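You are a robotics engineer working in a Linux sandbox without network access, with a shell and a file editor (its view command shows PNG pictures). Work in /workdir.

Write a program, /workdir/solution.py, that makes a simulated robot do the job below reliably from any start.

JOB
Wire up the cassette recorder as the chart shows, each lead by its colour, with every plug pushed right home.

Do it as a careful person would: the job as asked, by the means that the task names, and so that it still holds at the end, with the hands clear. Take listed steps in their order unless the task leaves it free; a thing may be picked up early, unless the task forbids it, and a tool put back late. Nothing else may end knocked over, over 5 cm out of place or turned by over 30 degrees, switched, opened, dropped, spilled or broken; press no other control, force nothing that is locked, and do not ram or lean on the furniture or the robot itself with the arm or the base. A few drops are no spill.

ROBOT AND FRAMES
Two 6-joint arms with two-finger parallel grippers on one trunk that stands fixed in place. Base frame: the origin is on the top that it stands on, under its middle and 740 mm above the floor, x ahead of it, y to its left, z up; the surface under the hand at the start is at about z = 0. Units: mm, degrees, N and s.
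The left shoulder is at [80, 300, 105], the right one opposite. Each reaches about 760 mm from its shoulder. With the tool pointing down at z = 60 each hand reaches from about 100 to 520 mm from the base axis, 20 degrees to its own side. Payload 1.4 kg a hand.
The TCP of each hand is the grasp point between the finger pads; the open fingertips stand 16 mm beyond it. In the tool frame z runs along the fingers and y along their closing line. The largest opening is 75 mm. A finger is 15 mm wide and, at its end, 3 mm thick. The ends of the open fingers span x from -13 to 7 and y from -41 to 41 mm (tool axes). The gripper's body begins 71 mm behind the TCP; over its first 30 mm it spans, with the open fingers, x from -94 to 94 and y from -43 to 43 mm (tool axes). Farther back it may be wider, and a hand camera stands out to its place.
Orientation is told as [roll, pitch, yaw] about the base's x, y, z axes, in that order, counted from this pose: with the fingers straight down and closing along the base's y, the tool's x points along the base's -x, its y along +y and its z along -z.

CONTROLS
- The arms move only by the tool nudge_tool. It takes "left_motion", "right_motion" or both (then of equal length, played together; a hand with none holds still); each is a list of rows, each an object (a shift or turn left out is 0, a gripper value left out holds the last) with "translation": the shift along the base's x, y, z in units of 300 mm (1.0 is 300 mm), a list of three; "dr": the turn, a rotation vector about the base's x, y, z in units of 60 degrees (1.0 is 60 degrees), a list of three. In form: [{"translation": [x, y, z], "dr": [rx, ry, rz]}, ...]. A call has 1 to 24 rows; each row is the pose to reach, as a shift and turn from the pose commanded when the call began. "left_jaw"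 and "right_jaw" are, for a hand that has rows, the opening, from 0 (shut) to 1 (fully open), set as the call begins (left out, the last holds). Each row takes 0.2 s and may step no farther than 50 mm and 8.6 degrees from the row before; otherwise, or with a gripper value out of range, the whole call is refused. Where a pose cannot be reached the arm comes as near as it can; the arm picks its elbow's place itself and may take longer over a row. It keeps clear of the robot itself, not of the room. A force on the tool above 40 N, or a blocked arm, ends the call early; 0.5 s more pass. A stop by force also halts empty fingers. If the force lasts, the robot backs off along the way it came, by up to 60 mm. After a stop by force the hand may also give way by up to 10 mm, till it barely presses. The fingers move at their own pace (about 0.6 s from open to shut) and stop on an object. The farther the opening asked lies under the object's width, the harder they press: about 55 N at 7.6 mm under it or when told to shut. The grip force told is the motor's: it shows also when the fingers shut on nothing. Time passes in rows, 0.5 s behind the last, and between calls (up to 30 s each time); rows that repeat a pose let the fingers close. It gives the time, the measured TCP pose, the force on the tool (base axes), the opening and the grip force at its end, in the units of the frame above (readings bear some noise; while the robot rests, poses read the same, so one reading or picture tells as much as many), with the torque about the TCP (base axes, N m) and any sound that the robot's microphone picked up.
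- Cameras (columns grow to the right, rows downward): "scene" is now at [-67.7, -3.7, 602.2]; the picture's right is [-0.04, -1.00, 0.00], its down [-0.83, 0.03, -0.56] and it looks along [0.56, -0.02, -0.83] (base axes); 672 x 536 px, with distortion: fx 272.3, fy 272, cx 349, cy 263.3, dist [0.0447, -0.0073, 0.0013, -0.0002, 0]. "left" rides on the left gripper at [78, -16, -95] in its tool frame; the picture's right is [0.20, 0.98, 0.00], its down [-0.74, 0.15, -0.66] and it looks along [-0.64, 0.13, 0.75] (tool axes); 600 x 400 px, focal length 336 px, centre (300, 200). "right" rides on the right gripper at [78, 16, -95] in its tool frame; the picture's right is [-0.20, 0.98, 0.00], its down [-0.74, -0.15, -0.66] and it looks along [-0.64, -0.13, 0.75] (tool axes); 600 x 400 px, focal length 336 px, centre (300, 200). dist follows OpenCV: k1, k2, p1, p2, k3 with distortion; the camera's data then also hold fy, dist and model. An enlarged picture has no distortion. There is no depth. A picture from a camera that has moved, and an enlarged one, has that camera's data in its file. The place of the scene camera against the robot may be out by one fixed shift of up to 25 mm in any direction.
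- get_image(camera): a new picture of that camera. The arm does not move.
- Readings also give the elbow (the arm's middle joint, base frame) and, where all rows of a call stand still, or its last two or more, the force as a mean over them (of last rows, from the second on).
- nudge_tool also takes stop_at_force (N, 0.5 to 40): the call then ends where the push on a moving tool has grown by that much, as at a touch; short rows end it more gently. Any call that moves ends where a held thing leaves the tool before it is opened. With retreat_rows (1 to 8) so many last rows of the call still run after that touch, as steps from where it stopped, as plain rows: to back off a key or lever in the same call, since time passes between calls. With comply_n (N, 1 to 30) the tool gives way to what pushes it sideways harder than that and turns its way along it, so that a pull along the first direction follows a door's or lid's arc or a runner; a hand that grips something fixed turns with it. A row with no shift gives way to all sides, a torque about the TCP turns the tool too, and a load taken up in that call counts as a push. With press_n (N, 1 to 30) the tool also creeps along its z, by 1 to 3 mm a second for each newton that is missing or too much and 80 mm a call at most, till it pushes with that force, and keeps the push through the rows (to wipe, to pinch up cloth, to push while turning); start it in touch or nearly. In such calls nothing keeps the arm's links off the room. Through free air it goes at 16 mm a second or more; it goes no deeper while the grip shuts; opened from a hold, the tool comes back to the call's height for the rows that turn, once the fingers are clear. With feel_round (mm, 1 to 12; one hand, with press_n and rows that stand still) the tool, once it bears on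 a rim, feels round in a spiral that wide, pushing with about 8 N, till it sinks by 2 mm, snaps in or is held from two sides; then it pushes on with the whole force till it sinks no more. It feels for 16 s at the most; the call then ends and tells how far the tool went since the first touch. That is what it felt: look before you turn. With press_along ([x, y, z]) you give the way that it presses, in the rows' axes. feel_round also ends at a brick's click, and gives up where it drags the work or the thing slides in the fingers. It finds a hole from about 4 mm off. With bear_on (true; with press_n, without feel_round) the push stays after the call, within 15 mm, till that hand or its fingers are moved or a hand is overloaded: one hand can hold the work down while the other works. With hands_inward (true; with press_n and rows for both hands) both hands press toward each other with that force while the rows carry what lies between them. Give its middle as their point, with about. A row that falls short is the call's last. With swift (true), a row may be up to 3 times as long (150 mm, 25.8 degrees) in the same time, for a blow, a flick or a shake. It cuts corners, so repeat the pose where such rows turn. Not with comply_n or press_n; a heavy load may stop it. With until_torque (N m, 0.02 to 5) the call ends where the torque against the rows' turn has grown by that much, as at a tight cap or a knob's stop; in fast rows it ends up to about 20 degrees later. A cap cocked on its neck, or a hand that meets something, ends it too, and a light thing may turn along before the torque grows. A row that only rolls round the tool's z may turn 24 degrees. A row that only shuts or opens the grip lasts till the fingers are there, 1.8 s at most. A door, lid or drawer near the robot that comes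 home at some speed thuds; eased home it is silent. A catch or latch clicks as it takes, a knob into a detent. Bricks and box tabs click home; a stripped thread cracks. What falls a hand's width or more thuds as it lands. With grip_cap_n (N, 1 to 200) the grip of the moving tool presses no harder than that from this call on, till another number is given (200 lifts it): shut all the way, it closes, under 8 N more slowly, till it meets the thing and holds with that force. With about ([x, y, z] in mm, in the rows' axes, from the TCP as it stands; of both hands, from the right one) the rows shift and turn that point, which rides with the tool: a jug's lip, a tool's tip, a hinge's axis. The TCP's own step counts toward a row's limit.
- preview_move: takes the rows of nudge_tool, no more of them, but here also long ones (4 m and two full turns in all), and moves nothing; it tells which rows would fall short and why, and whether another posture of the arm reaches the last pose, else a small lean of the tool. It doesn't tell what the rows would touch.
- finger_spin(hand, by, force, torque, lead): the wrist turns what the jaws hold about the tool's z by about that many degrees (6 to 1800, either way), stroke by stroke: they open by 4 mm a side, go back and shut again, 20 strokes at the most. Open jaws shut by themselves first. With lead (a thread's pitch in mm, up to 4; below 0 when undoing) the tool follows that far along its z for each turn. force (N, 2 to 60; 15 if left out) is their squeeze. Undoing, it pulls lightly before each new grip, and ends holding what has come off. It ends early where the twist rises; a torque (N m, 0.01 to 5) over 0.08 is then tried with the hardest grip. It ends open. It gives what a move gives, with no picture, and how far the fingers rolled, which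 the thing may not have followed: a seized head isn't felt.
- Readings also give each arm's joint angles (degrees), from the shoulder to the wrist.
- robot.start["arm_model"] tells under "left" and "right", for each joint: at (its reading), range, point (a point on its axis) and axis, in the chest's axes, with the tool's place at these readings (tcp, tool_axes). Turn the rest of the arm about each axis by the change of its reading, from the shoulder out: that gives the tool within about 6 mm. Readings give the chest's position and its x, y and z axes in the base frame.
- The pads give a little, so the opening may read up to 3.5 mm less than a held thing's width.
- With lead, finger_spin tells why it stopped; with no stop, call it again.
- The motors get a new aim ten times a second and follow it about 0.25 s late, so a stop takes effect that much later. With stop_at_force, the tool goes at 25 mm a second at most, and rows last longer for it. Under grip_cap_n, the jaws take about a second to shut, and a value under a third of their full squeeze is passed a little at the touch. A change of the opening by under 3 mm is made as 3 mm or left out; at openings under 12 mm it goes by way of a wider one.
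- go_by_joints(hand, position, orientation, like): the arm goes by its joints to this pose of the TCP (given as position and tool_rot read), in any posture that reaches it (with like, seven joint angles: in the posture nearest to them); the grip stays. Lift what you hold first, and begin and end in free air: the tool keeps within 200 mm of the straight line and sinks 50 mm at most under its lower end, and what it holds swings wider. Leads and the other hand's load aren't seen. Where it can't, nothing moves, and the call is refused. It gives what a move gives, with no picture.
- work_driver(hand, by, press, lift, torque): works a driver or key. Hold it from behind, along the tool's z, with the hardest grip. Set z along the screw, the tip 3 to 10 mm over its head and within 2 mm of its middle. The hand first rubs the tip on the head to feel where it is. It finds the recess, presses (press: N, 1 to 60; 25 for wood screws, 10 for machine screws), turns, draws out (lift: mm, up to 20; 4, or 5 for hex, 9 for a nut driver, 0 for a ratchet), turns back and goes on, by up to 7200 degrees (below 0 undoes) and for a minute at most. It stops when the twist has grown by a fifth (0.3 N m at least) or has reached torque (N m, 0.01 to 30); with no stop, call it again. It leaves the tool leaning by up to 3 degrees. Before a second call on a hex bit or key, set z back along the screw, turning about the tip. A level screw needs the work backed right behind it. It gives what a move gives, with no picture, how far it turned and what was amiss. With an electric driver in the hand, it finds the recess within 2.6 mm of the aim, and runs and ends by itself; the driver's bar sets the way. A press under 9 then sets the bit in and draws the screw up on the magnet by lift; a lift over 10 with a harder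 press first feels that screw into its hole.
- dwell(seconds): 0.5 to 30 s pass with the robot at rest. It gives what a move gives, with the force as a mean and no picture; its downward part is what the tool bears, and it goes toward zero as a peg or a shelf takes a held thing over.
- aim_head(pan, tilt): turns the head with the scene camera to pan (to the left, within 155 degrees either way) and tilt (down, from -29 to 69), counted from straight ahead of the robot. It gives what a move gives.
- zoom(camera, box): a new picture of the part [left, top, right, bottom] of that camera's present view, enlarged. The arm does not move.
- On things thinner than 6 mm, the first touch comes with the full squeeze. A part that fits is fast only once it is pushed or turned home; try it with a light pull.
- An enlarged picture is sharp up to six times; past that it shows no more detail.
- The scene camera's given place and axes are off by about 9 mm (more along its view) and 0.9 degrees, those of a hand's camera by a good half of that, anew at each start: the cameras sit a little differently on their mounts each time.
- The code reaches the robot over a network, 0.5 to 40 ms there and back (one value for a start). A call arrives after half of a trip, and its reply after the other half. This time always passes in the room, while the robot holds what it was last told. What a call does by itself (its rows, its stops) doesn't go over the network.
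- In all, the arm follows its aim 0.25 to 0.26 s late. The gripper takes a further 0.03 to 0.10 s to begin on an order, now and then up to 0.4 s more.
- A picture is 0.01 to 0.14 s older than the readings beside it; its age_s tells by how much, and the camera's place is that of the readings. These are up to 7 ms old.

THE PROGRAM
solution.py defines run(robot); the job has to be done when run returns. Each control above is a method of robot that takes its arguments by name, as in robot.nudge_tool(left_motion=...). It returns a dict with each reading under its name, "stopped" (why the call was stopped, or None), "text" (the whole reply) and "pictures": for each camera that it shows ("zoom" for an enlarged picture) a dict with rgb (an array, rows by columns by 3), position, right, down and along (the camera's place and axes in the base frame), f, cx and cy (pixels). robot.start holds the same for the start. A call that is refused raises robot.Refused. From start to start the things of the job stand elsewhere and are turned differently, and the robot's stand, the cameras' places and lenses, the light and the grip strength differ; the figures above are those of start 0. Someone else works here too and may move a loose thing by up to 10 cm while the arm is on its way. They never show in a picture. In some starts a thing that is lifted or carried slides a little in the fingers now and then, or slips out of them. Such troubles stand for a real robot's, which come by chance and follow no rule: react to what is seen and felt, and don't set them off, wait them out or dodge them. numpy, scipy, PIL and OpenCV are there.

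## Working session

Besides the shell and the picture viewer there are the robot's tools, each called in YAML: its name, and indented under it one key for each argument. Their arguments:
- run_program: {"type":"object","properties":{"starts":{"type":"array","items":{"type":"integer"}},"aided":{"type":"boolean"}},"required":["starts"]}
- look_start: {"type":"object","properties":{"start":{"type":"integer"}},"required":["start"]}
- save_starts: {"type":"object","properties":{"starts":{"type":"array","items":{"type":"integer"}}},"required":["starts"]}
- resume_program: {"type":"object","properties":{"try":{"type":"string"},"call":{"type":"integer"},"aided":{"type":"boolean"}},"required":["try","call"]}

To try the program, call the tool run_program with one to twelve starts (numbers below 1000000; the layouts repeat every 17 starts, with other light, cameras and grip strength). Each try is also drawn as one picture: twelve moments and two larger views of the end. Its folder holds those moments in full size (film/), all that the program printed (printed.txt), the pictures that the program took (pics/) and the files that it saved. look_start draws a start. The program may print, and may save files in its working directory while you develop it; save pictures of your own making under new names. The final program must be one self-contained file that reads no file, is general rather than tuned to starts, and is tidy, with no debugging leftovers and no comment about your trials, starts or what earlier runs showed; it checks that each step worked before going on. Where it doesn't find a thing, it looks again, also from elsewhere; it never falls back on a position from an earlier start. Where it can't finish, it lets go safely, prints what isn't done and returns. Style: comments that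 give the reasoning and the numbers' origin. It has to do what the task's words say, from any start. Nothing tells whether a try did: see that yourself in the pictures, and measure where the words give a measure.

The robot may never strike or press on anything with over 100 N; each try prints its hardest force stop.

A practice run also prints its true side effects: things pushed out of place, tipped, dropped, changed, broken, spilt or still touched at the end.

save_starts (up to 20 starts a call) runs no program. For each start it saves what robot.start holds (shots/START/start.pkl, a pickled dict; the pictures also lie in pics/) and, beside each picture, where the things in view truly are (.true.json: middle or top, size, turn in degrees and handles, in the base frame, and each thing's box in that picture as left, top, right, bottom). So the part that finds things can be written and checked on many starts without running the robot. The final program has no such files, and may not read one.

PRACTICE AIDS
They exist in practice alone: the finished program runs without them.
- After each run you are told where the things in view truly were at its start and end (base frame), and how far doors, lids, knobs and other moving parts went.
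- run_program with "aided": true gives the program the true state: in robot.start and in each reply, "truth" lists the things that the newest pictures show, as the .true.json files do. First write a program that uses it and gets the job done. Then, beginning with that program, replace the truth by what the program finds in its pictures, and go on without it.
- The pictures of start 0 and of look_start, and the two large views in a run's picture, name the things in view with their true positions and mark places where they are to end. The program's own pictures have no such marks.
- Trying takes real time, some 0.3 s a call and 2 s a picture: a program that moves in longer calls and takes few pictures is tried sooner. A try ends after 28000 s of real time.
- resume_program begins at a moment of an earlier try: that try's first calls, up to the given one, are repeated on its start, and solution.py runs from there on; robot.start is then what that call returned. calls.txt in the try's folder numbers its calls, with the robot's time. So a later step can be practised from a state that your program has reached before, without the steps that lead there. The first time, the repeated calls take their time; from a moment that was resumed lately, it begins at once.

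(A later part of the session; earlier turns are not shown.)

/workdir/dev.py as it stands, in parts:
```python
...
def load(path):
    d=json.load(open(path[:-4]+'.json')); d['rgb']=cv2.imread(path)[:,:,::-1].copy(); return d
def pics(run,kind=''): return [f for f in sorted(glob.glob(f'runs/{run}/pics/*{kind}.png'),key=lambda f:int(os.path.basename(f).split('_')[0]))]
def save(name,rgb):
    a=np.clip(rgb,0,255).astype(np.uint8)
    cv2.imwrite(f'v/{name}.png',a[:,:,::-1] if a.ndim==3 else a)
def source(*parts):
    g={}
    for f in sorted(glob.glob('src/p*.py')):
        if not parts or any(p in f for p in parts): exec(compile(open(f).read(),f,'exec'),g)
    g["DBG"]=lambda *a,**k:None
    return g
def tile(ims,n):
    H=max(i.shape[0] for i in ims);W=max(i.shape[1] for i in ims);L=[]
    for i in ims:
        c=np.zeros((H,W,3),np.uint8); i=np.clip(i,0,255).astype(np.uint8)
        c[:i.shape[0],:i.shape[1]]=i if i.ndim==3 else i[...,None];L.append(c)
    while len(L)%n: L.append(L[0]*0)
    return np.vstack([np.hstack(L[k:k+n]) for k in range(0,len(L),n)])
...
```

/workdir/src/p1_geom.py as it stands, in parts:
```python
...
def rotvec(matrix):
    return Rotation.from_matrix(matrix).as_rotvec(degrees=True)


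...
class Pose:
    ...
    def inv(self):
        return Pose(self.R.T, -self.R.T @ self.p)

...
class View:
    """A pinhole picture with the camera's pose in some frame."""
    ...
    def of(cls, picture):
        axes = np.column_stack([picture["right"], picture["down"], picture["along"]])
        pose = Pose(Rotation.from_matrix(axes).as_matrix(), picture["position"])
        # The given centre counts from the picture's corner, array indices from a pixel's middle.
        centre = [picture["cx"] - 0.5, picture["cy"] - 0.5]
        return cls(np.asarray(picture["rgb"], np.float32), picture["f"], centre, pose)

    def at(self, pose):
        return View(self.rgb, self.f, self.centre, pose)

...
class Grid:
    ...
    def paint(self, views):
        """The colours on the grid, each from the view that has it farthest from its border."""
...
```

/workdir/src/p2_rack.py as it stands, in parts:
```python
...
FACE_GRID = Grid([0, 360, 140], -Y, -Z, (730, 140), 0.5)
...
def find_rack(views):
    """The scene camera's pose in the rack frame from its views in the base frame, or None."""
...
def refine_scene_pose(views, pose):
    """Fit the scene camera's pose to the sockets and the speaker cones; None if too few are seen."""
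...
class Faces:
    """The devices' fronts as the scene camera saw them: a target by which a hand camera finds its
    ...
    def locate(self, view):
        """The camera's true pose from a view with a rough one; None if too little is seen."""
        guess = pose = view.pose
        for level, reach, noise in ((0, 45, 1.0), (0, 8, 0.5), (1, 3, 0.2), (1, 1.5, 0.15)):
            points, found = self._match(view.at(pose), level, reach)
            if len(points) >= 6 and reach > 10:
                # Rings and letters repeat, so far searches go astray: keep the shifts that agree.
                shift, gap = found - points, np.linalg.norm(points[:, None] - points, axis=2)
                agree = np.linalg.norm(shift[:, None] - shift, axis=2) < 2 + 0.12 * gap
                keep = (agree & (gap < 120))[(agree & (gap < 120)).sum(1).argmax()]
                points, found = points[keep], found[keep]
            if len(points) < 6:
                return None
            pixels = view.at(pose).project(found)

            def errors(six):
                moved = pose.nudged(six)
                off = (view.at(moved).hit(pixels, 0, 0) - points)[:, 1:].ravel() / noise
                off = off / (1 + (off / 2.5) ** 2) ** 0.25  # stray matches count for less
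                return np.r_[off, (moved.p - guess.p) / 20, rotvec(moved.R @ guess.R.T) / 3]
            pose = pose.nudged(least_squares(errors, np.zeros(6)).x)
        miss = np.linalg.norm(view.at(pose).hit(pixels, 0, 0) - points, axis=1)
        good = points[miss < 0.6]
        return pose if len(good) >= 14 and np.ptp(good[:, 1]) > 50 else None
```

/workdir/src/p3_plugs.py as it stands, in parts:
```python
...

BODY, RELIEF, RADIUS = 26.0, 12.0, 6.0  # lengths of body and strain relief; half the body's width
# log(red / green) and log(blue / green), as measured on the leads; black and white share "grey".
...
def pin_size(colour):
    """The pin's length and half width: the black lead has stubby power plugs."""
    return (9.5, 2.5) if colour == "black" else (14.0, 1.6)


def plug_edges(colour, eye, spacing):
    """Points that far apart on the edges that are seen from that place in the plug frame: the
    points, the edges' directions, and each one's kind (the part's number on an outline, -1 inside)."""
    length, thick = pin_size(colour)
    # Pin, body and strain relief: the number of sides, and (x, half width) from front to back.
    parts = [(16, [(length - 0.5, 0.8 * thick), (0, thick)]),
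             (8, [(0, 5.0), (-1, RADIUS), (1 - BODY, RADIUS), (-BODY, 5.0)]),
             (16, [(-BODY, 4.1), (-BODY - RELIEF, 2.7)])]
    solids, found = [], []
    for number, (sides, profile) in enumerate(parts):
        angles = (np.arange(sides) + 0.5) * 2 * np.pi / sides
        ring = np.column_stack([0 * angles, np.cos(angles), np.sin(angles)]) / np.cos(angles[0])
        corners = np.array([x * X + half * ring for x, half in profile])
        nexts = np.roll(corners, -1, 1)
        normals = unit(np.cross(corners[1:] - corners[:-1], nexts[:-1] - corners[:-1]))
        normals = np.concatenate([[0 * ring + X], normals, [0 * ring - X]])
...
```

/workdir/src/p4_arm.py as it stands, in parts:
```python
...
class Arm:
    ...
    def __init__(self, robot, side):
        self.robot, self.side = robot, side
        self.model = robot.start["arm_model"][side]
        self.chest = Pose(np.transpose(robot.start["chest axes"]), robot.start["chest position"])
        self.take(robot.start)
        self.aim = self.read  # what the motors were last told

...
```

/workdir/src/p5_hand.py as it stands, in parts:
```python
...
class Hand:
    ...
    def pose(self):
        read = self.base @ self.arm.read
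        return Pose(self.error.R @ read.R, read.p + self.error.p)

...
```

View /workdir/v/a.png

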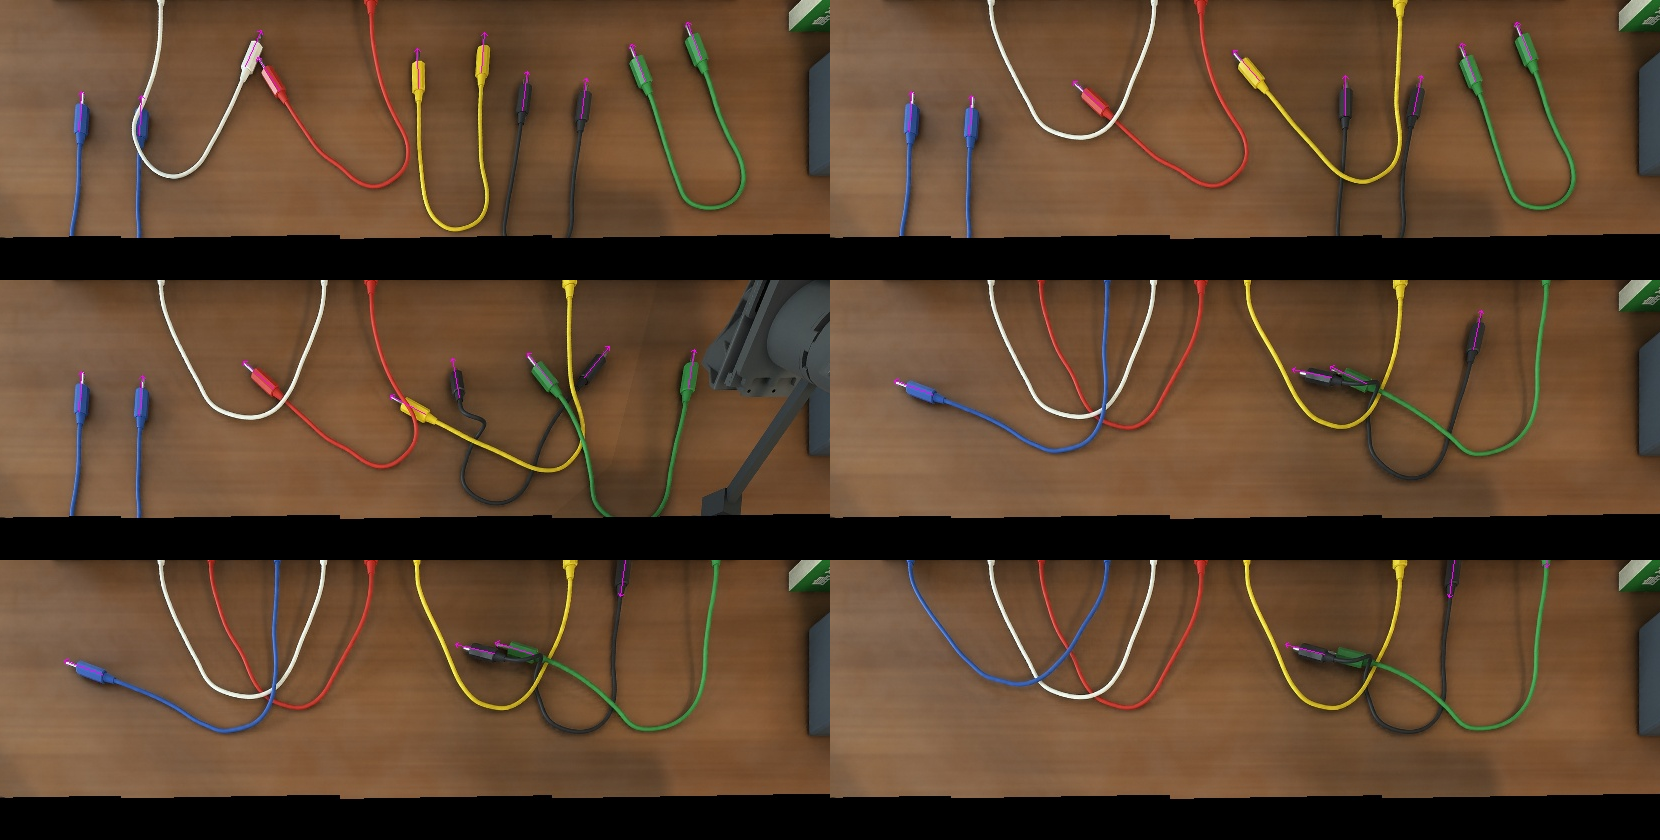

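```bash
cd /workdir && python3 - <<'EOF'
s=open('src/p3_plugs.py').read()
s=s.replace("BODY, RELIEF, RADIUS = 26.0, 12.0, 6.0","BODY, RELIEF, RADIUS = 28.0, 10.0, 6.0").replace("[(0, 5.0), (-1, RADIUS), (1 - BODY, RADIUS), (-BODY, 5.0)]","[(0, 5.1), (-1, RADIUS), (1 - BODY, RADIUS), (-BODY, 5.1)]").replace("[(-BODY, 4.1), (-BODY - RELIEF, 2.7)]","[(-BODY, 4.15), (-BODY - RELIEF, 2.95)]")
s=s.replace("(9.5, 2.5) if colour == \"black\" else (14.0, 1.6)","(10.0, 2.5) if colour == \"black\" else (14.0, 1.6)")
open('src/p3_plugs.py','w').write(s)
EOF
cat > t.py <<'EOF'
from dev import *
src=open('src/p2_rack.py').read().replace("        good = points[miss < 0.6]\n","        good = points[miss < 0.6]\n        self.last=(points,miss,pixels,pose)\n").replace("            if len(points) < 6:\n","            self.n=getattr(self,'n',[])+[len(points)]\n            if len(points) < 6:\n")
g=source('p1'); exec(src,g); globals().update(g)
run='015_start0'
Zs=[View.of(load(f)) for f in pics(run,'zoom')[:8]]
p=refine_scene_pose(Zs[5:8],find_rack(Zs[2:5])); rack=Zs[5].pose@p.inv(); F=Faces([v.at(p) for v in Zs[5:8]])
t0=os.path.getmtime(f'runs/{run}/d0752_near.pkl'); t1=os.path.getmtime(f'runs/{run}/d0782_table.jpg')
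fs=[f for f in pics(run,'right') if t0<os.path.getmtime(f)<t1]; print(len(fs))
if not fs:
    fs=[f for f in pics(run,'right') if (lambda q:q[1]<-285 and q[0]>-190 and q[2]<75)(rack.inv()(json.load(open(f[:-4]+'.json'))['position']))]
ims=[]
for f in fs[:3]+fs[-9:]:
    v=View.of(load(f)); v=v.at(rack.inv()@v.pose); F.n=[]; F.last=None; q=F.locate(v); im=v.rgb.astype(np.uint8).copy()
    print(f[-14:],F.n,q and (q.p,rotvec(q.R@v.pose.R.T),q.p-v.pose.p), F.last and (F.last[1]<.6).sum())
    if F.last:
        for x,m in zip(F.last[2],F.last[1]): cv2.circle(im,tuple(x.astype(int)),3,(0,255,0) if m<.6 else (255,0,0),1)
    ims.append(im)
face=FACE_GRID.paint([v.at(p) for v in Zs[5:8]])[0].astype(np.uint8)
for x in F.levels[1][3]: cv2.circle(face,tuple(x),2,(0,255,0),1)
a=tile(ims[1::2],3); save('a',np.vstack([a,tile([face,a[:1]],1)[:280]]))
EOF
time python3 t.py
```

```text
0
/905_right.png [18, 19, 50, 50] (array([-196.69, -345.52,   56.2 ]), array([ 0.36,  2.08, -1.08]), array([-8.33, -4.38, -1.37])) 50
/917_right.png [6, 6, 18, 18] (array([-178.62, -292.3 ,   60.93]), array([-0.18,  2.21, -0.79]), array([-8.33, -4.  , -2.46])) 18
/919_right.png [5] None None
2248_right.png [5] None None
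2250_right.png [5] None None
2251_right.png [5] None None
2253_right.png [5] None None
2255_right.png [5] None None
2257_right.png [5] None None
2259_right.png [5] None None
2261_right.png [5] None None
2262_right.png [5] None None
real	0m2.911s
user	0m2.542s
sys	0m0.294s
```

View /workdir/v/a.png

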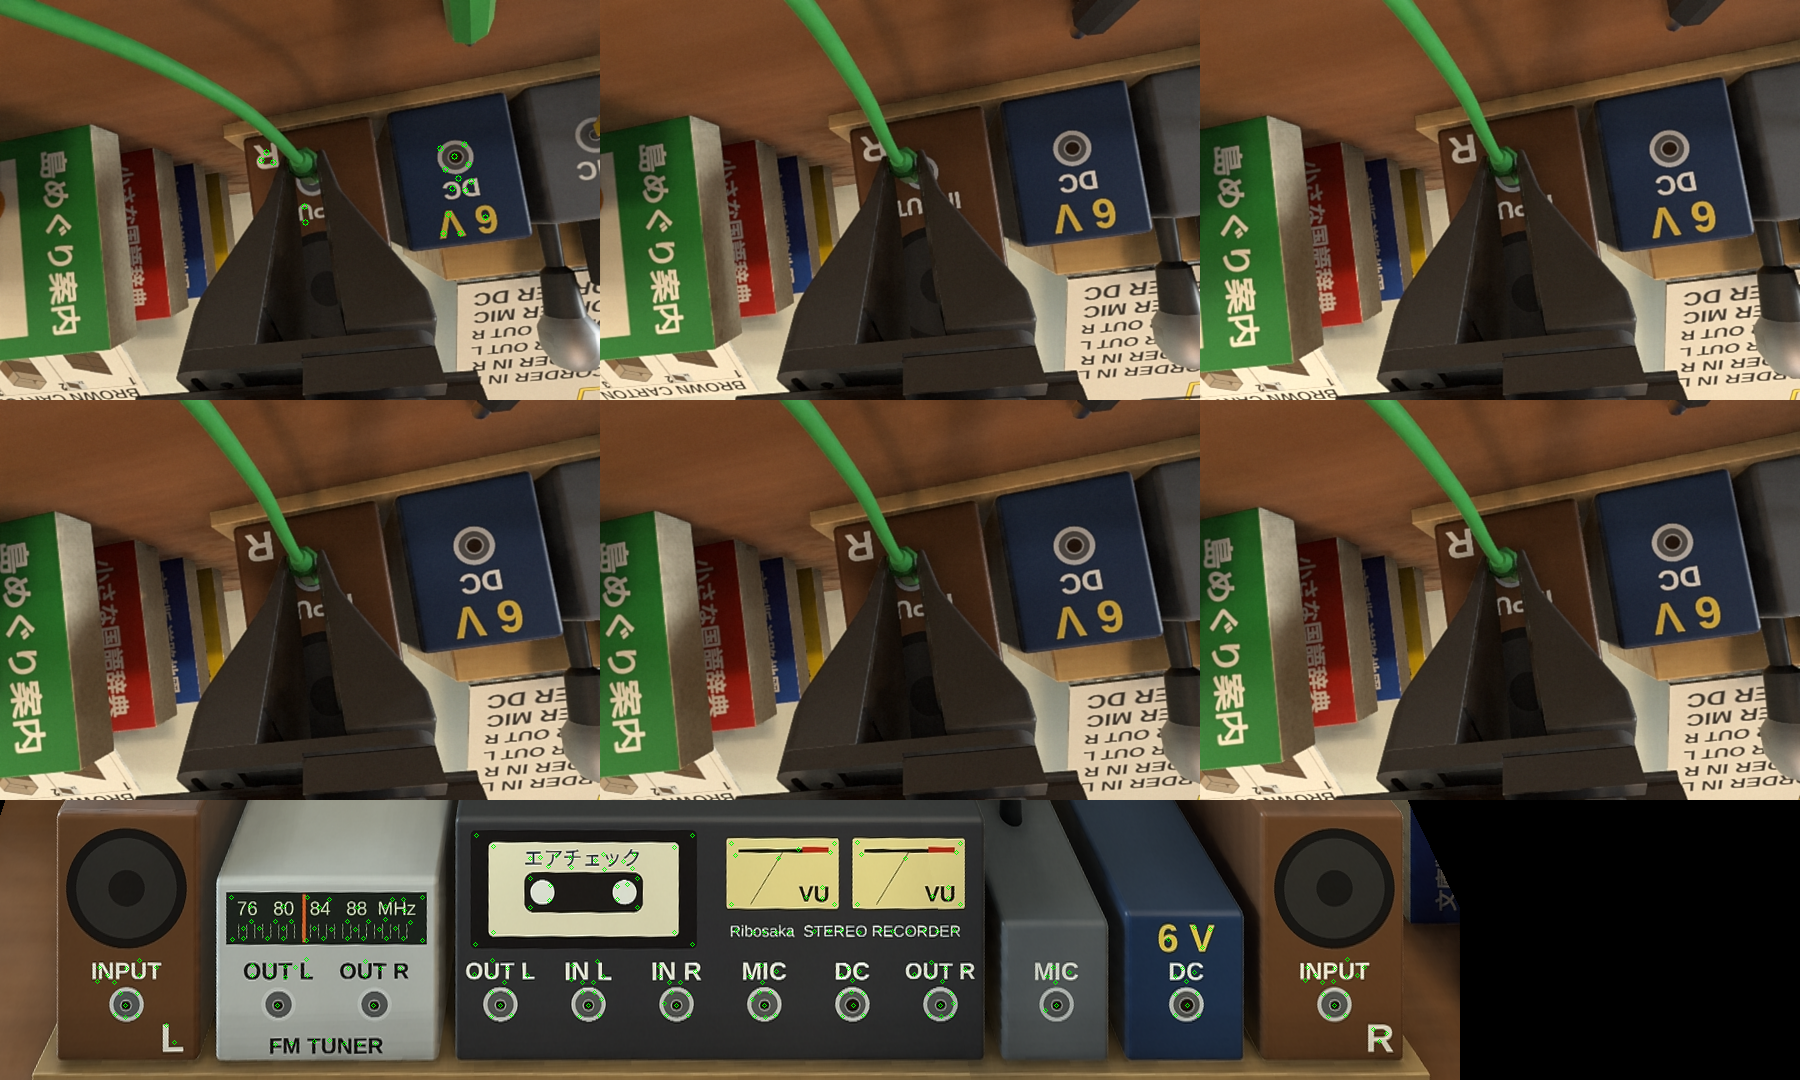

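```bash
cd /workdir && ls && wc -l src/*.py && cat src/p1_geom.py src/p2_rack.py
```

```text
__pycache__
dbg.py
dev.py
e.py
kin.py
lg.sh
m0.py
m1.py
mk.sh
old_finger_fit.py
pics
runs
shots
solution.py
src
start0
t.py
th.py
tile.py
v
vw.sh
xlib.py
xs.py
  136 src/p1_geom.py
  161 src/p2_rack.py
  197 src/p3_plugs.py
  115 src/p4_arm.py
  182 src/p5_hand.py
   78 src/p6_table.py
  289 src/p7_job.py
 1158 total
import itertools

import cv2
import numpy as np
from scipy import ndimage
from scipy.optimize import least_squares, minimize
from scipy.spatial.transform import Rotation

# ---------------------------------------------------------------- geometry

X, Y, Z = np.eye(3)


def turn(rotvec_deg):
    return Rotation.from_rotvec(rotvec_deg, degrees=True).as_matrix()


def rotvec(matrix):
    return Rotation.from_matrix(matrix).as_rotvec(degrees=True)


def heading(yaw):
    return np.array([np.cos(np.radians(yaw)), np.sin(np.radians(yaw)), 0.0])


def wrap(angle):
    return (angle + 180.0) % 360.0 - 180.0


def unit(v):
    return v / np.maximum(np.linalg.norm(v, axis=-1, keepdims=True), 1e-9)


class Pose:
    """A rigid motion: x -> R x + p."""

    def __init__(self, R, p):
        self.R, self.p = np.asarray(R, float), np.asarray(p, float)

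    def __call__(self, points):
        return np.asarray(points, float) @ self.R.T + self.p

    def __matmul__(self, other):
        return Pose(self.R @ other.R, self(other.p))

    def inv(self):
        return Pose(self.R.T, -self.R.T @ self.p)

    def nudged(self, six):
        """Shifted by six[:3] (mm) and turned about its own place by six[3:] (degrees)."""
        return Pose(turn(six[3:6]) @ self.R, self.p + six[:3])


class View:
    """A pinhole picture with the camera's pose in some frame."""

    def __init__(self, rgb, f, centre, pose):
        self.rgb, self.f, self.centre, self.pose = rgb, f, np.asarray(centre, float), pose

    @classmethod
    def of(cls, picture):
        axes = np.column_stack([picture["right"], picture["down"], picture["along"]])
        pose = Pose(Rotation.from_matrix(axes).as_matrix(), picture["position"])
        # The given centre counts from the picture's corner, array indices from a pixel's middle.
        centre = [picture["cx"] - 0.5, picture["cy"] - 0.5]
        return cls(np.asarray(picture["rgb"], np.float32), picture["f"], centre, pose)

    def at(self, pose):
        return View(self.rgb, self.f, self.centre, pose)

    def project(self, points):
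        local = (np.asarray(points, float) - self.pose.p) @ self.pose.R
        return self.centre + self.f * local[..., :2] / np.maximum(local[..., 2:], 1e-3)

    def hit(self, pixels, axis, level):
        """Where the pixels' rays meet the plane on which that coordinate has that value."""
        flat = (np.asarray(pixels, float) - self.centre) / self.f
        rays = np.concatenate([flat, np.ones_like(flat[..., :1])], -1) @ self.pose.R.T
        return self.pose.p + rays * ((level - self.pose.p[axis]) / rays[..., axis:axis + 1])

    def margin(self, pixels):
        """How far the pixels lie inside the picture."""
        size = np.array(self.rgb.shape[1::-1]) - 1
        return np.minimum(pixels, size - pixels).min(-1)


def sample(image, pixels):
    """Bilinear values of an image at an array of (column, row) places."""
    flat = np.clip(pixels, -9, 9999).reshape(-1, 2).astype(np.float32)
    rows = -(-len(flat) // 1024)
    padded = np.resize(flat, (rows, 1024, 2))
    values = cv2.remap(image, padded, None, cv2.INTER_LINEAR, borderMode=cv2.BORDER_REPLICATE)
    values = values.reshape((rows * 1024,) + image.shape[2:])[:len(flat)]
    return values.reshape(pixels.shape[:-1] + image.shape[2:])


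class Grid:
    """Even points on a plane, onto which pictures are laid to undo their perspective."""

    def __init__(self, origin, across, down, size, step):
        self.origin, self.step = np.asarray(origin, float), step
        self.axes = np.array([across, down], float)
        self.shape = (int(size[1] / step), int(size[0] / step))

    def point(self, pixels):
        return self.origin + self.step * np.asarray(pixels, float) @ self.axes

    def pixel(self, points):
        return (np.asarray(points, float) - self.origin) @ self.axes.T / self.step

    def paint(self, views):
        """The colours on the grid, each from the view that has it farthest from its border."""
        points = self.point(np.dstack(np.indices(self.shape)[::-1]))
        image, best = np.zeros(self.shape + (3,), np.float32), np.zeros(self.shape)
        for view in views:
            pixels = view.project(points)
            margin = view.margin(pixels)
            better = margin > best
            if better.any():
                image[better] = sample(view.rgb, pixels[better])
                best[better] = margin[better]
        return image, best > 1


def grey(rgb):
    return rgb.mean(-1).astype(np.float32)


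def peak(score, row, col):
    """A maximum's place to a fraction of a pixel, as (column, row)."""
    def offset(a, b, c):
        return float(np.clip((a - c) / min(2 * (a - 2 * b + c), -1e-9), -1, 1))
    return np.array([col + offset(*score[row, col - 1:col + 2]),
                     row + offset(*score[row - 1:row + 2, col])])


# ---------------------------------------------------------------- the rack of devices
# Rack frame: x into the devices' common front plane, y along it to the left from the recorder's
# middle, z up from the table.  All sizes are in mm, measured in straightened pictures.

SOCKET_NAMES = ["left speaker", "tuner OUT L", "tuner OUT R", "recorder OUT L", "recorder IN L",
                "recorder IN R", "recorder MIC", "recorder DC", "recorder OUT R", "microphone",
                "battery DC", "right speaker"]
SOCKET_Y = np.array([297.0, 221, 173, 110, 66, 22, -22, -66, -110, -168, -233, -307])
SOCKET_Z = 38.0
SOCKETS = np.column_stack([0 * SOCKET_Y, SOCKET_Y, 0 * SOCKET_Y + SOCKET_Z])
CONES = np.array([[0, 297.0, 96], [0, -307, 96]])  # the speakers' middles
FACES = [(261, 333, 133), (142, 252, 103), (-132, 132, 131), (-194, -142, 79), (-262, -204, 83),
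         (-343, -271, 133)]  # each device's front: from y, to y, top z
BOARD_TOP = 11.0
RING_LOOK = [(2.0, 20), (6.5, 85), (8.4, 185)]  # brightness up to each radius
CONE_LOOK = [(9.0, 25), (26.0, 42), (30.0, 20), (33.0, 65)]
FACE_GRID = Grid([0, 360, 140], -Y, -Z, (730, 140), 0.5)


def round_template(look, step):
    half = int(look[-1][0] / step)
    radius = np.hypot(*(np.indices((2 * half + 1,) * 2) - half)) * step
    image = np.full(radius.shape, float(look[-1][1]))
    for edge, value in look[-2::-1]:
        image += (value - image) * np.clip((edge - radius) / step + 0.5, 0, 1)
    return image.astype(np.float32), (radius <= look[-1][0]).astype(np.float32), half


def find_round(image, grid, look, least):
    """Points on the grid where a round mark of that look is seen, the clearest first."""
    template, mask, half = round_template(look, grid.step)
    score = cv2.matchTemplate(grey(image), template, cv2.TM_CCOEFF_NORMED, mask=mask)
    score = np.nan_to_num(score, nan=0, posinf=0, neginf=0)
    tops = (score == ndimage.maximum_filter(score, half)) & (score > least) & (score <= 1)
    tops[[0, -1]] = tops[:, [0, -1]] = False
    places = sorted(zip(*np.nonzero(tops)), key=lambda place: -score[place])
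    return np.array([grid.point(peak(score, *place) + half) for place in places]).reshape(-1, 3)


def find_rack(views):
    """The scene camera's pose in the rack frame from its views in the base frame, or None."""
    camera = views[0]
    for depth in (410, 360, 460, 310, 510):  # rings match when laid within about 60 mm of their plane
        grid = Grid([depth, 650, 170], -Y, -Z, (1300, 270), 0.8)
        rings = find_round(grid.paint(views)[0], grid, RING_LOOK, 0.55)[:40]
        spots = camera.hit(camera.project(rings), 2, SOCKET_Z)[:, :2] @ [1, 1j]
        best = (0, None)
        for i, j in itertools.permutations(range(len(spots)), 2):
            # Take two rings as the recorder's outer sockets and count how many others then fit.
            scale = (spots[i] - spots[j]) / (1j * (SOCKET_Y[3] - SOCKET_Y[8]))
            if abs(abs(scale) - 1) < 0.08 and abs(np.angle(scale)) < 0.6:
                middle = (spots[i] + spots[j]) / 2
                gaps = abs(middle + scale * 1j * SOCKET_Y[:, None] - spots).min(1)
                best = max(best, ((gaps < 4).sum(), (middle, scale)), key=lambda b: b[0])
        if best[0] >= 10:
            middle, scale = best[1]
            rack = Pose(turn(np.angle(scale, deg=True) * Z), [middle.real, middle.imag, 0])
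            pose = rack.inv() @ camera.pose
            # A row that seems too long or too short means that the camera stands nearer or farther.
            return Pose(pose.R, SOCKET_Z * Z + (pose.p - SOCKET_Z * Z) / abs(scale))
    return None


def refine_scene_pose(views, pose):
    """Fit the scene camera's pose to the sockets and the speaker cones; None if too few are seen."""
    for _ in range(2):
        camera = views[0].at(pose)
        face = FACE_GRID.paint([view.at(pose) for view in views])[0]
        marks, pixels = [], []
        for known, look in ((SOCKETS, RING_LOOK), (CONES, CONE_LOOK)):
            found = find_round(face, FACE_GRID, look, 0.55)
            for point in known:
                near = found[np.linalg.norm(found - point, axis=1) < 6]
                if len(near):
                    marks.append(point)
                    pixels.append(camera.project(near[0]))
        if len(marks) < 10:
            return None

        def errors(six):
            seen = camera.at(pose.nudged(six)).hit(pixels, 0, 0)
            # Marks are found to 0.15 mm; the camera's axes are known to about a degree.
            return np.r_[(seen - marks)[:, 1:].ravel() / 0.15, six[3:]]
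        pose = pose.nudged(least_squares(errors, np.zeros(6), loss="soft_l1").x)
    return pose


def pattern(image, step):
    """The fine pattern of a picture, free of its lighting."""
    level = np.log(cv2.GaussianBlur(grey(image), (0, 0), 0.7) + 25)
    return level - cv2.GaussianBlur(level, (0, 0), 4 / step)


class Faces:
    """The devices' fronts as the scene camera saw them: a target by which a hand camera finds its
    true pose, which the arm's readings tell only to some millimetres and degrees."""

    def __init__(self, views):
        self.levels = []
        face, seen = FACE_GRID.paint(views)
        for step, half in ((1.0, 11), (0.5, 12)):  # patches of 23 mm to search, of 12 mm to measure
            grid = Grid(FACE_GRID.origin, -Y, -Z, (730, 140), step)
            where = FACE_GRID.pixel(grid.point(np.dstack(np.indices(grid.shape)[::-1])))
            image = pattern(sample(cv2.GaussianBlur(face, (0, 0), step), where), step)
            flat = np.zeros(grid.shape, np.uint8)
            for low, high, top in FACES:
                corners = grid.pixel([[0, high, top], [0, low, BOARD_TOP]]).astype(int)
                flat[corners[0, 1]:corners[1, 1], corners[0, 0]:corners[1, 0]] = 1
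            flat &= sample(seen.astype(np.uint8), where)
            inside = cv2.erode(flat, np.ones((2 * half + 1,) * 2, np.uint8))
            spots = cv2.goodFeaturesToTrack(image, 400, 0.03, half * 0.8, mask=inside, blockSize=half)
            self.levels.append((grid, image, half, spots.reshape(-1, 2).astype(int)))

    def _match(self, view, level, reach):
        """Points of the fronts and the pixels at which the view shows them."""
        grid, image, half, spots = self.levels[level]
        pad = int(reach / grid.step) + half
        wide = Grid(grid.point([-pad, -pad]), -Y, -Z,
                    (np.array(grid.shape[::-1]) + 2 * pad) * grid.step, grid.step)
        blur = 0.5 * grid.step * view.f / abs(view.pose.p[0])
        smooth = View(cv2.GaussianBlur(view.rgb, (0, 0), blur), view.f, view.centre, view.pose)
        laid, seen = wide.paint([smooth])
        laid = pattern(laid, grid.step) * seen
        points, found = [], []
        for col, row in spots:
            if seen[row + pad, col + pad]:
                patch = image[row - half:row + half + 1, col - half:col + half + 1]
                score = cv2.matchTemplate(laid[row:row + 2 * pad + 1, col:col + 2 * pad + 1], patch,
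                                          cv2.TM_CCOEFF_NORMED)
                r, c = np.unravel_index(score[1:-1, 1:-1].argmax(), np.array(score.shape) - 2)
                if score[r + 1, c + 1] > (0.6, 0.8)[level]:
                    points.append(grid.point([col, row]))
                    found.append(wide.point(peak(score, r + 1, c + 1) + [col + half, row + half]))
        return np.reshape(points, (-1, 3)), np.reshape(found, (-1, 3))

    def locate(self, view):
        """The camera's true pose from a view with a rough one; None if too little is seen."""
        guess = pose = view.pose
        for level, reach, noise in ((0, 45, 1.0), (0, 8, 0.5), (1, 3, 0.2), (1, 1.5, 0.15)):
            points, found = self._match(view.at(pose), level, reach)
            if len(points) >= 6 and reach > 10:
                # Rings and letters repeat, so far searches go astray: keep the shifts that agree.
                shift, gap = found - points, np.linalg.norm(points[:, None] - points, axis=2)
                agree = np.linalg.norm(shift[:, None] - shift, axis=2) < 2 + 0.12 * gap
                keep = (agree & (gap < 120))[(agree & (gap < 120)).sum(1).argmax()]
                points, found = points[keep], found[keep]
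            if len(points) < 6:
                return None
            pixels = view.at(pose).project(found)

            def errors(six):
                moved = pose.nudged(six)
                off = (view.at(moved).hit(pixels, 0, 0) - points)[:, 1:].ravel() / noise
                off = off / (1 + (off / 2.5) ** 2) ** 0.25  # stray matches count for less
                return np.r_[off, (moved.p - guess.p) / 20, rotvec(moved.R @ guess.R.T) / 3]
            pose = pose.nudged(least_squares(errors, np.zeros(6)).x)
        miss = np.linalg.norm(view.at(pose).hit(pixels, 0, 0) - points, axis=1)
        good = points[miss < 0.6]
        return pose if len(good) >= 14 and np.ptp(good[:, 1]) > 50 else None
```

```bash
cd /workdir && cat src/p3_plugs.py src/p4_arm.py
```

```text
# ---------------------------------------------------------------- the plugs
# Plug frame: the origin in the middle of the body's front, x along the pin.

BODY, RELIEF, RADIUS = 28.0, 10.0, 6.0  # lengths of body and strain relief; half the body's width
# log(red / green) and log(blue / green), as measured on the leads; black and white share "grey".
TINTS = {"table": (0.36, -0.35), "grey": (0, 0), "blue": (-0.41, 0.55), "red": (1.05, -0.13),
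         "yellow": (0.08, -1.05), "green": (-0.6, -0.5)}


def likeness(rgb, colour):
    """From 0 to 1, how much each pixel looks like that colour rather than another or the table."""
    level = np.log(rgb + 12)
    tint = level[..., [0, 2]] - level[..., 1:2]
    gaps = {name: np.linalg.norm(tint - np.float32(value), axis=-1) for name, value in TINTS.items()}
    own = gaps.pop(colour if colour in TINTS else "grey")
    like = np.clip(0.5 + (np.min(list(gaps.values()), 0) - own) / 0.4, 0, 1)
    if colour not in TINTS:
        bright = np.clip((grey(rgb) - 100) / 50, 0, 1)
        like *= bright if colour == "white" else 1 - bright
    return like.astype(np.float32)


def pin_size(colour):
    """The pin's length and half width: the black lead has stubby power plugs."""
    return (10.0, 2.5) if colour == "black" else (14.0, 1.6)


def plug_edges(colour, eye, spacing):
    """Points that far apart on the edges that are seen from that place in the plug frame: the
    points, the edges' directions, and each one's kind (the part's number on an outline, -1 inside)."""
    length, thick = pin_size(colour)
    # Pin, body and strain relief: the number of sides, and (x, half width) from front to back.
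    parts = [(16, [(length - 0.5, 0.8 * thick), (0, thick)]),
             (8, [(0, 5.1), (-1, RADIUS), (1 - BODY, RADIUS), (-BODY, 5.1)]),
             (16, [(-BODY, 4.15), (-BODY - RELIEF, 2.95)])]
    solids, found = [], []
    for number, (sides, profile) in enumerate(parts):
        angles = (np.arange(sides) + 0.5) * 2 * np.pi / sides
        ring = np.column_stack([0 * angles, np.cos(angles), np.sin(angles)]) / np.cos(angles[0])
        corners = np.array([x * X + half * ring for x, half in profile])
        nexts = np.roll(corners, -1, 1)
        normals = unit(np.cross(corners[1:] - corners[:-1], nexts[:-1] - corners[:-1]))
        normals = np.concatenate([[0 * ring + X], normals, [0 * ring - X]])
        levels = (normals * np.concatenate([corners[:1], corners])).sum(-1)
        seen = normals @ eye > levels
        solids.append((normals.reshape(-1, 3), levels.ravel()))
        for j, k in np.ndindex(corners.shape[:2]):
            edges = [(nexts[j, k], seen[j, k], seen[j + 1, k])]
            if j + 1 < len(corners) and (sides == 8 or seen[j + 1, k] != seen[j + 1, k - 1]):
                edges.append((corners[j + 1, k], seen[j + 1, k], seen[j + 1, k - 1]))
            for end, one, other in edges:
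                start = corners[j, k]
                count = round(np.linalg.norm(np.cross(end - start, unit(start - eye))) / spacing + 0.3)
                inside = one and other or (number, j) == (2, 0)
                for share in (np.arange(count if one or other else 0) + 0.5) / max(count, 1):
                    found.append([*start + share * (end - start), *unit(end - start),
                                  -1 if inside else number, number])
    found = np.array(found)
    rays = found[:, None, :3] + np.arange(0.5, 50)[:, None] * unit(eye - found[:, None, :3])
    for number, (normals, levels) in enumerate(solids):
        clear = (found[:, 7] == number) | ~(rays @ normals.T < levels).all(-1).any(-1)
        found, rays = found[clear], rays[clear]
    return found[:, :3], found[:, 3:6], found[:, 6]


class PlugFit:
    """Scores poses of a plug of one colour by how its edges lie on those of a picture."""

    def __init__(self, view, colour, guess):
        self.view = view
        self.points, self.along, self.kind = plug_edges(colour, guess.inv()(view.pose.p), 1.5)
        self.scale = view.f / np.linalg.norm(guess.p - view.pose.p)  # pixels for a millimetre
        self.colour = colour

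    def blur(self, mm):
        """Judge edges over this width: wide to search, narrow to measure."""
        self.gap = max(mm * self.scale, 1.0)
        smooth = cv2.GaussianBlur(self.view.rgb, (0, 0), 0.6 * self.gap)
        self.image = np.dstack([np.log(smooth + 20), likeness(smooth, self.colour)])

    def score(self, pose, shifts=np.zeros((1, 3))):
        points = pose(self.points)
        pixels = self.view.project(points)
        normal = unit(self.view.project(points + self.along @ pose.R.T) - pixels)[:, ::-1] * [1, -1]
        axis = self.view.project(pose(self.points * X * 0.8 - 2 * X))
        normal *= self.gap * np.sign(((pixels - axis) * normal).sum(1))[:, None]
        pixels = self.view.project(points + shifts[:, None])
        outer, inner = sample(self.image, pixels + normal), sample(self.image, pixels - normal)
        step = np.linalg.norm((outer - inner)[..., :3], axis=-1)
        outline = np.tanh(step / 0.6) * (0.3 + 0.7 * inner[..., 3]) + 0.5 * (inner - outer)[..., 3]
        crease = 0.4 * np.tanh(step / 0.25) * np.minimum(inner, outer)[..., 3]
        pin = 0.6 * np.tanh(step / 0.6)
        return np.where(self.kind < 0, crease, np.where(self.kind == 0, pin, outline)).mean(-1)

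    def polish(self, pose, moves):
        """The best pose nearby and its score.  Each move is a first step (shift and turn) to try."""
        moves = np.array(moves, float)

        def cost(amounts):
            return -self.score(pose.nudged(amounts @ moves))[0]
        simplex = np.vstack([np.zeros(len(moves)), np.eye(len(moves))])
        best = minimize(cost, simplex[0], method="Nelder-Mead",
                        options={"initial_simplex": simplex, "xatol": 0.03, "fatol": 1e-3})
        pose = pose.nudged(best.x @ moves)
        return pose, self.score(pose)[0]


def lying(x, y, yaw):
    return Pose(turn(yaw * Z), [x, y, RADIUS])


def plug_guesses(like, grid):
    """Rough poses of plugs in a colour's map of the table, with how well each one matches."""
    solid = cv2.blur(like, (9, 9))  # cables, 4 mm thick, stay under a half in this
    spots = np.argwhere((solid == ndimage.maximum_filter(solid, 5)) & (solid > 0.7))[:, ::-1]
    body = [(x, y, 1 / 27) for x in range(-25, 0, 3) for y in (-4.5, 0, 4.5)]
    relief = [(x, y, 0.5 / 9) for x in (-29, -33, -37) for y in (-2, 0, 2)]
    beside = [(x, y, -1 / 22) for x in range(-38, 5, 4) for y in (-9.5, 9.5)]
    ahead = [(x, y, -0.5 / 9) for x in (4, 7, 10) for y in (-4, 0, 4)]
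    marks = np.array(body + relief + beside + ahead) + [BODY / 2, 0, 0]
    yaws = np.arange(-180, 180, 7.5)
    turned = np.array([marks * [1, 1, 0] @ turn(yaw * Z).T for yaw in yaws])
    shifts = np.array(list(itertools.product(range(-10, 11, 2), range(-10, 11, 2), [0])))
    guesses, tried = [], []
    for spot in grid.point(spots[np.argsort(-solid[spots[:, 1], spots[:, 0]])]):
        if len(tried) < 30 and all(np.linalg.norm(spot - other) > 9 for other in tried):
            tried.append(spot)
            scores = sample(like, grid.pixel(spot + shifts[:, None, None] + turned)) @ marks[:, 2]
            shift, yaw = np.unravel_index(scores.argmax(), scores.shape)
            front = spot + shifts[shift] + BODY / 2 * heading(yaws[yaw])
            guesses.append((scores.max(), lying(*front[:2], yaws[yaw])))
    kept = []
    for score, pose in sorted(guesses, key=lambda guess: -guess[0]):
        if score > 0.7 and all(np.linalg.norm(middle(pose) - middle(other)) > 12 for _, other in kept):
            kept.append((score, pose))
    return kept


def middle(plug):
    return plug(-BODY / 2 * X)


def yaw_of(plug):
    return np.degrees(np.arctan2(plug.R[1, 0], plug.R[0, 0]))


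def crop(view, point, half_width):
    """The part of a view that shows that much to each side of a point."""
    half = int(view.f * half_width / np.linalg.norm(point - view.pose.p)) + 4
    corner = view.project(point).astype(int) - half
    rgb = sample(view.rgb, corner + np.dstack(np.indices((2 * half,) * 2)[::-1]))
    return View(rgb, view.f, view.centre - corner, view.pose)


def best_crop(views, point):
    return crop(max(views, key=lambda view: view.margin(view.project(point))), point, 45)


def fit_lying(views, colour, guess):
    """A plug's pose on the table from the scene camera's views and a rough one, and the score."""
    fit, pose = PlugFit(best_crop(views, middle(guess)), colour, guess), guess
    for width in (1.5, 0.5):
        fit.blur(width)
        pose, score = fit.polish(pose, [[1, 0, 0, 0, 0, 0], [0, 1, 0, 0, 0, 0], [0, 0, 0, 0, 0, 3]])
    return pose, score


def fit_seated(views, colour, socket):
    """How far a plug's body stands off that socket, or None if no plug of that colour is in it."""
    guess = Pose(np.eye(3), SOCKETS[socket] - 4 * X)
    fit = PlugFit(best_crop(views, middle(guess)), colour, guess)
    fit.blur(1.0)
    shifts = np.arange(-11, 6, 0.5)[:, None] * X
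    pose = Pose(guess.R, guess.p + shifts[fit.score(guess, shifts).argmax()])
    fit.blur(0.4)
    pose, score = fit.polish(pose, [[0.5, 0, 0, 0, 0, 0], [0, 0.3, 0, 0, 0, 0], [0, 0, 0, 0, 0, 1]])
    back = pose([(x, y, 0) for x in np.arange(-BODY - 6, -BODY + 8, 2) for y in (-2, 0, 2)])
    share = sample(fit.image[..., 3], fit.view.project(back)).mean()
    DBG('seat', fit, pose, (socket, round(-pose.p[0], 1), round(float(score), 2), round(float(share), 2)), quiet=score < .15 or share < .6)
    return -pose.p[0] if score > 0.15 and share > 0.6 else None


def fit_near(view, colour, guess):
    """A plug's pose from a hand camera's view of it; None if it isn't where it was."""
    fit = PlugFit(view, colour, guess)
    along, side, up = guess.R.T
    fit.blur(1.2)
    shifts = np.array(list(itertools.product((-5, 0, 5), range(-10, 11), range(-7, 8)))) @ guess.R.T
    pose = Pose(guess.R, guess.p + shifts[fit.score(guess, shifts).argmax()])
    for width in (0.8, 0.3):
        fit.blur(width)
        pose, score = fit.polish(pose, [np.r_[2 * along, 0, 0, 0], np.r_[side / 2, 0, 0, 0],
                                        np.r_[up / 2, 0, 0, 0], np.r_[side / 2, 2 * Z]])
    DBG('near', fit, pose, ((pose.p - guess.p) @ guess.R, round(wrap(yaw_of(pose) - yaw_of(guess)), 1), round(float(score), 2)))
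    return pose if score > 0.18 and np.linalg.norm(pose.p - guess.p) < 16 else None


# ---------------------------------------------------------------- the arms

TOOL_DOWN = np.diag([-1.0, 1.0, -1.0])
JOINTS = [0, 1, 3, 4, 5, 6]  # the third of the seven readings belongs to no joint
STIFFNESS = np.array([80, 80, 80, 10, 10, 10.0])  # N m for each radian that a joint is held off its aim


def tool_axes(lean, yaw):
    """The tool with its fingers leaning forward by that much, toward that heading."""
    return turn(yaw * Z) @ turn(-lean * Y) @ TOOL_DOWN


class Arm:
    """One arm in the frame of its own readings."""

    def __init__(self, robot, side):
        self.robot, self.side = robot, side
        self.model = robot.start["arm_model"][side]
        self.chest = Pose(np.transpose(robot.start["chest axes"]), robot.start["chest position"])
        self.take(robot.start)
        self.aim = self.read  # what the motors were last told

    def take(self, reply):
        angles = Rotation.from_euler("xyz", reply[self.side + "_tool_rot"], degrees=True)
        self.read = Pose(angles.as_matrix() @ TOOL_DOWN, reply[self.side + "_position"])
        self.joints = np.array(reply[self.side + "_joint angles"])[JOINTS]
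        self.force = np.array(reply[self.side + "_ft_force"])
        self.width = reply[self.side + "_gripper_width"]
        self.reply = reply

    def chain(self, joints):
        """The tool's pose at these joint angles, and each joint's axis and a point on it."""
        carried, axes, points = self.chest, [], []
        for angle, i in zip(joints, JOINTS):
            axis, point = unit(np.array(self.model["axis"][i])), np.array(self.model["point"][i])
            axes.append(carried.R @ axis)
            points.append(carried(point))
            R = turn(axis * (angle - self.model["at"][i]))
            carried = carried @ Pose(R, point - R @ point)
        tool = Pose(Rotation.from_matrix(np.transpose(self.model["tool_axes"])).as_matrix(),
                    self.model["tcp"])
        return carried @ tool, np.array(axes), np.array(points)

    def solve(self, pose):
        """The joint angles for a pose, nearest to the present ones."""
        joints = self.joints.copy()
        for _ in range(12):
            tool, axes, points = self.chain(joints)
            jacobian = np.vstack([np.radians(np.cross(axes, tool.p - points)).T, axes.T])
            step = np.linalg.lstsq(jacobian, np.r_[pose.p - tool.p, rotvec(pose.R @ tool.R.T)], rcond=1e-4)[0]
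            joints += step / max(1, abs(step).max() / 15)
            if abs(step).max() < 1e-3:
                break
        return joints

    def rows(self, poses):
        return [{"translation": ((pose.p - self.aim.p) / 300).tolist(),
                 "dr": (rotvec(pose.R @ self.aim.R.T) / 60).tolist()} for pose in poses]

    def send(self, poses, jaw=None):
        """Go through these poses, with the jaws at that opening (mm).  False if the arm was stopped
        or fell short."""
        path = []
        for pose in poses:
            path += self.line(path[-1] if path else self.aim, pose, 45)
        for first in range(0, len(path), 24):
            batch = path[first:first + 24]
            request = {self.side + "_motion": self.rows(batch)}
            if jaw is not None:
                request[self.side + "_jaw"] = jaw / 75
            reply = self.robot.nudge_tool(**request)
            self.take(reply)
            if reply["stopped"] or self.side + " hand out of reach" in reply["text"]:
                DBG('stop', None, None, (self.side, reply["stopped"], [l for l in reply['text'].split('\n') if 'reach' in l]))
                self.aim = self.read
                return False
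            self.aim = batch[-1]
        return True

    def reaches(self, poses):
        reply = self.robot.preview_move(**{self.side + "_motion": self.rows(poses)})
        return self.side + " hand would fall short" not in reply

    @staticmethod
    def line(start, end, step):
        """Poses from one to the other, in steps under a row's 50 mm and 8.6 degrees."""
        twist = rotvec(end.R @ start.R.T)
        count = int(np.ceil(max(np.linalg.norm(end.p - start.p) / step, np.linalg.norm(twist) / 7, 1)))
        return [start.nudged(np.r_[end.p - start.p, twist] * k / count) for k in range(1, count + 1)]

    def move(self, pose, step=30.0, jaw=None, settle=False):
        poses = self.line(self.aim, pose, step)
        return self.send(poses + (self.shake(pose) if settle else []) + [pose], jaw)

    def creep(self, poses):
        """Go through poses close together with all joints trembling by their friction's half degree,
        so that none sticks and lags behind."""
        shaken = [self.chain(self.solve(pose) + 0.5 * (-1) ** k)[0] for k, pose in enumerate(poses)]
        return self.send(shaken + poses[-1:])

    def strained(self, pose, point, force):
        """The command with which the arm, held at that pose, pushes with that force at that point.
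        A command that merely lay beyond the pose would fold the soft wrist and push askew."""
        joints = self.solve(pose)
        _, axes, points = self.chain(joints)
        torques = np.cross(axes, point - points) @ force / 1000
        return self.chain(joints + np.degrees(torques / STIFFNESS))[0]

    def shake(self, pose):
        """Friction holds each joint up to half a degree off its aim, which is 3 mm at the fingers.
        A fading shake of all joints leaves them at their aims, to about half a millimetre."""
        joints = self.solve(pose)
        return [self.chain(joints + size * (-1) ** k)[0] for k, size in enumerate(np.linspace(1.0, 0.2, 8))]
```

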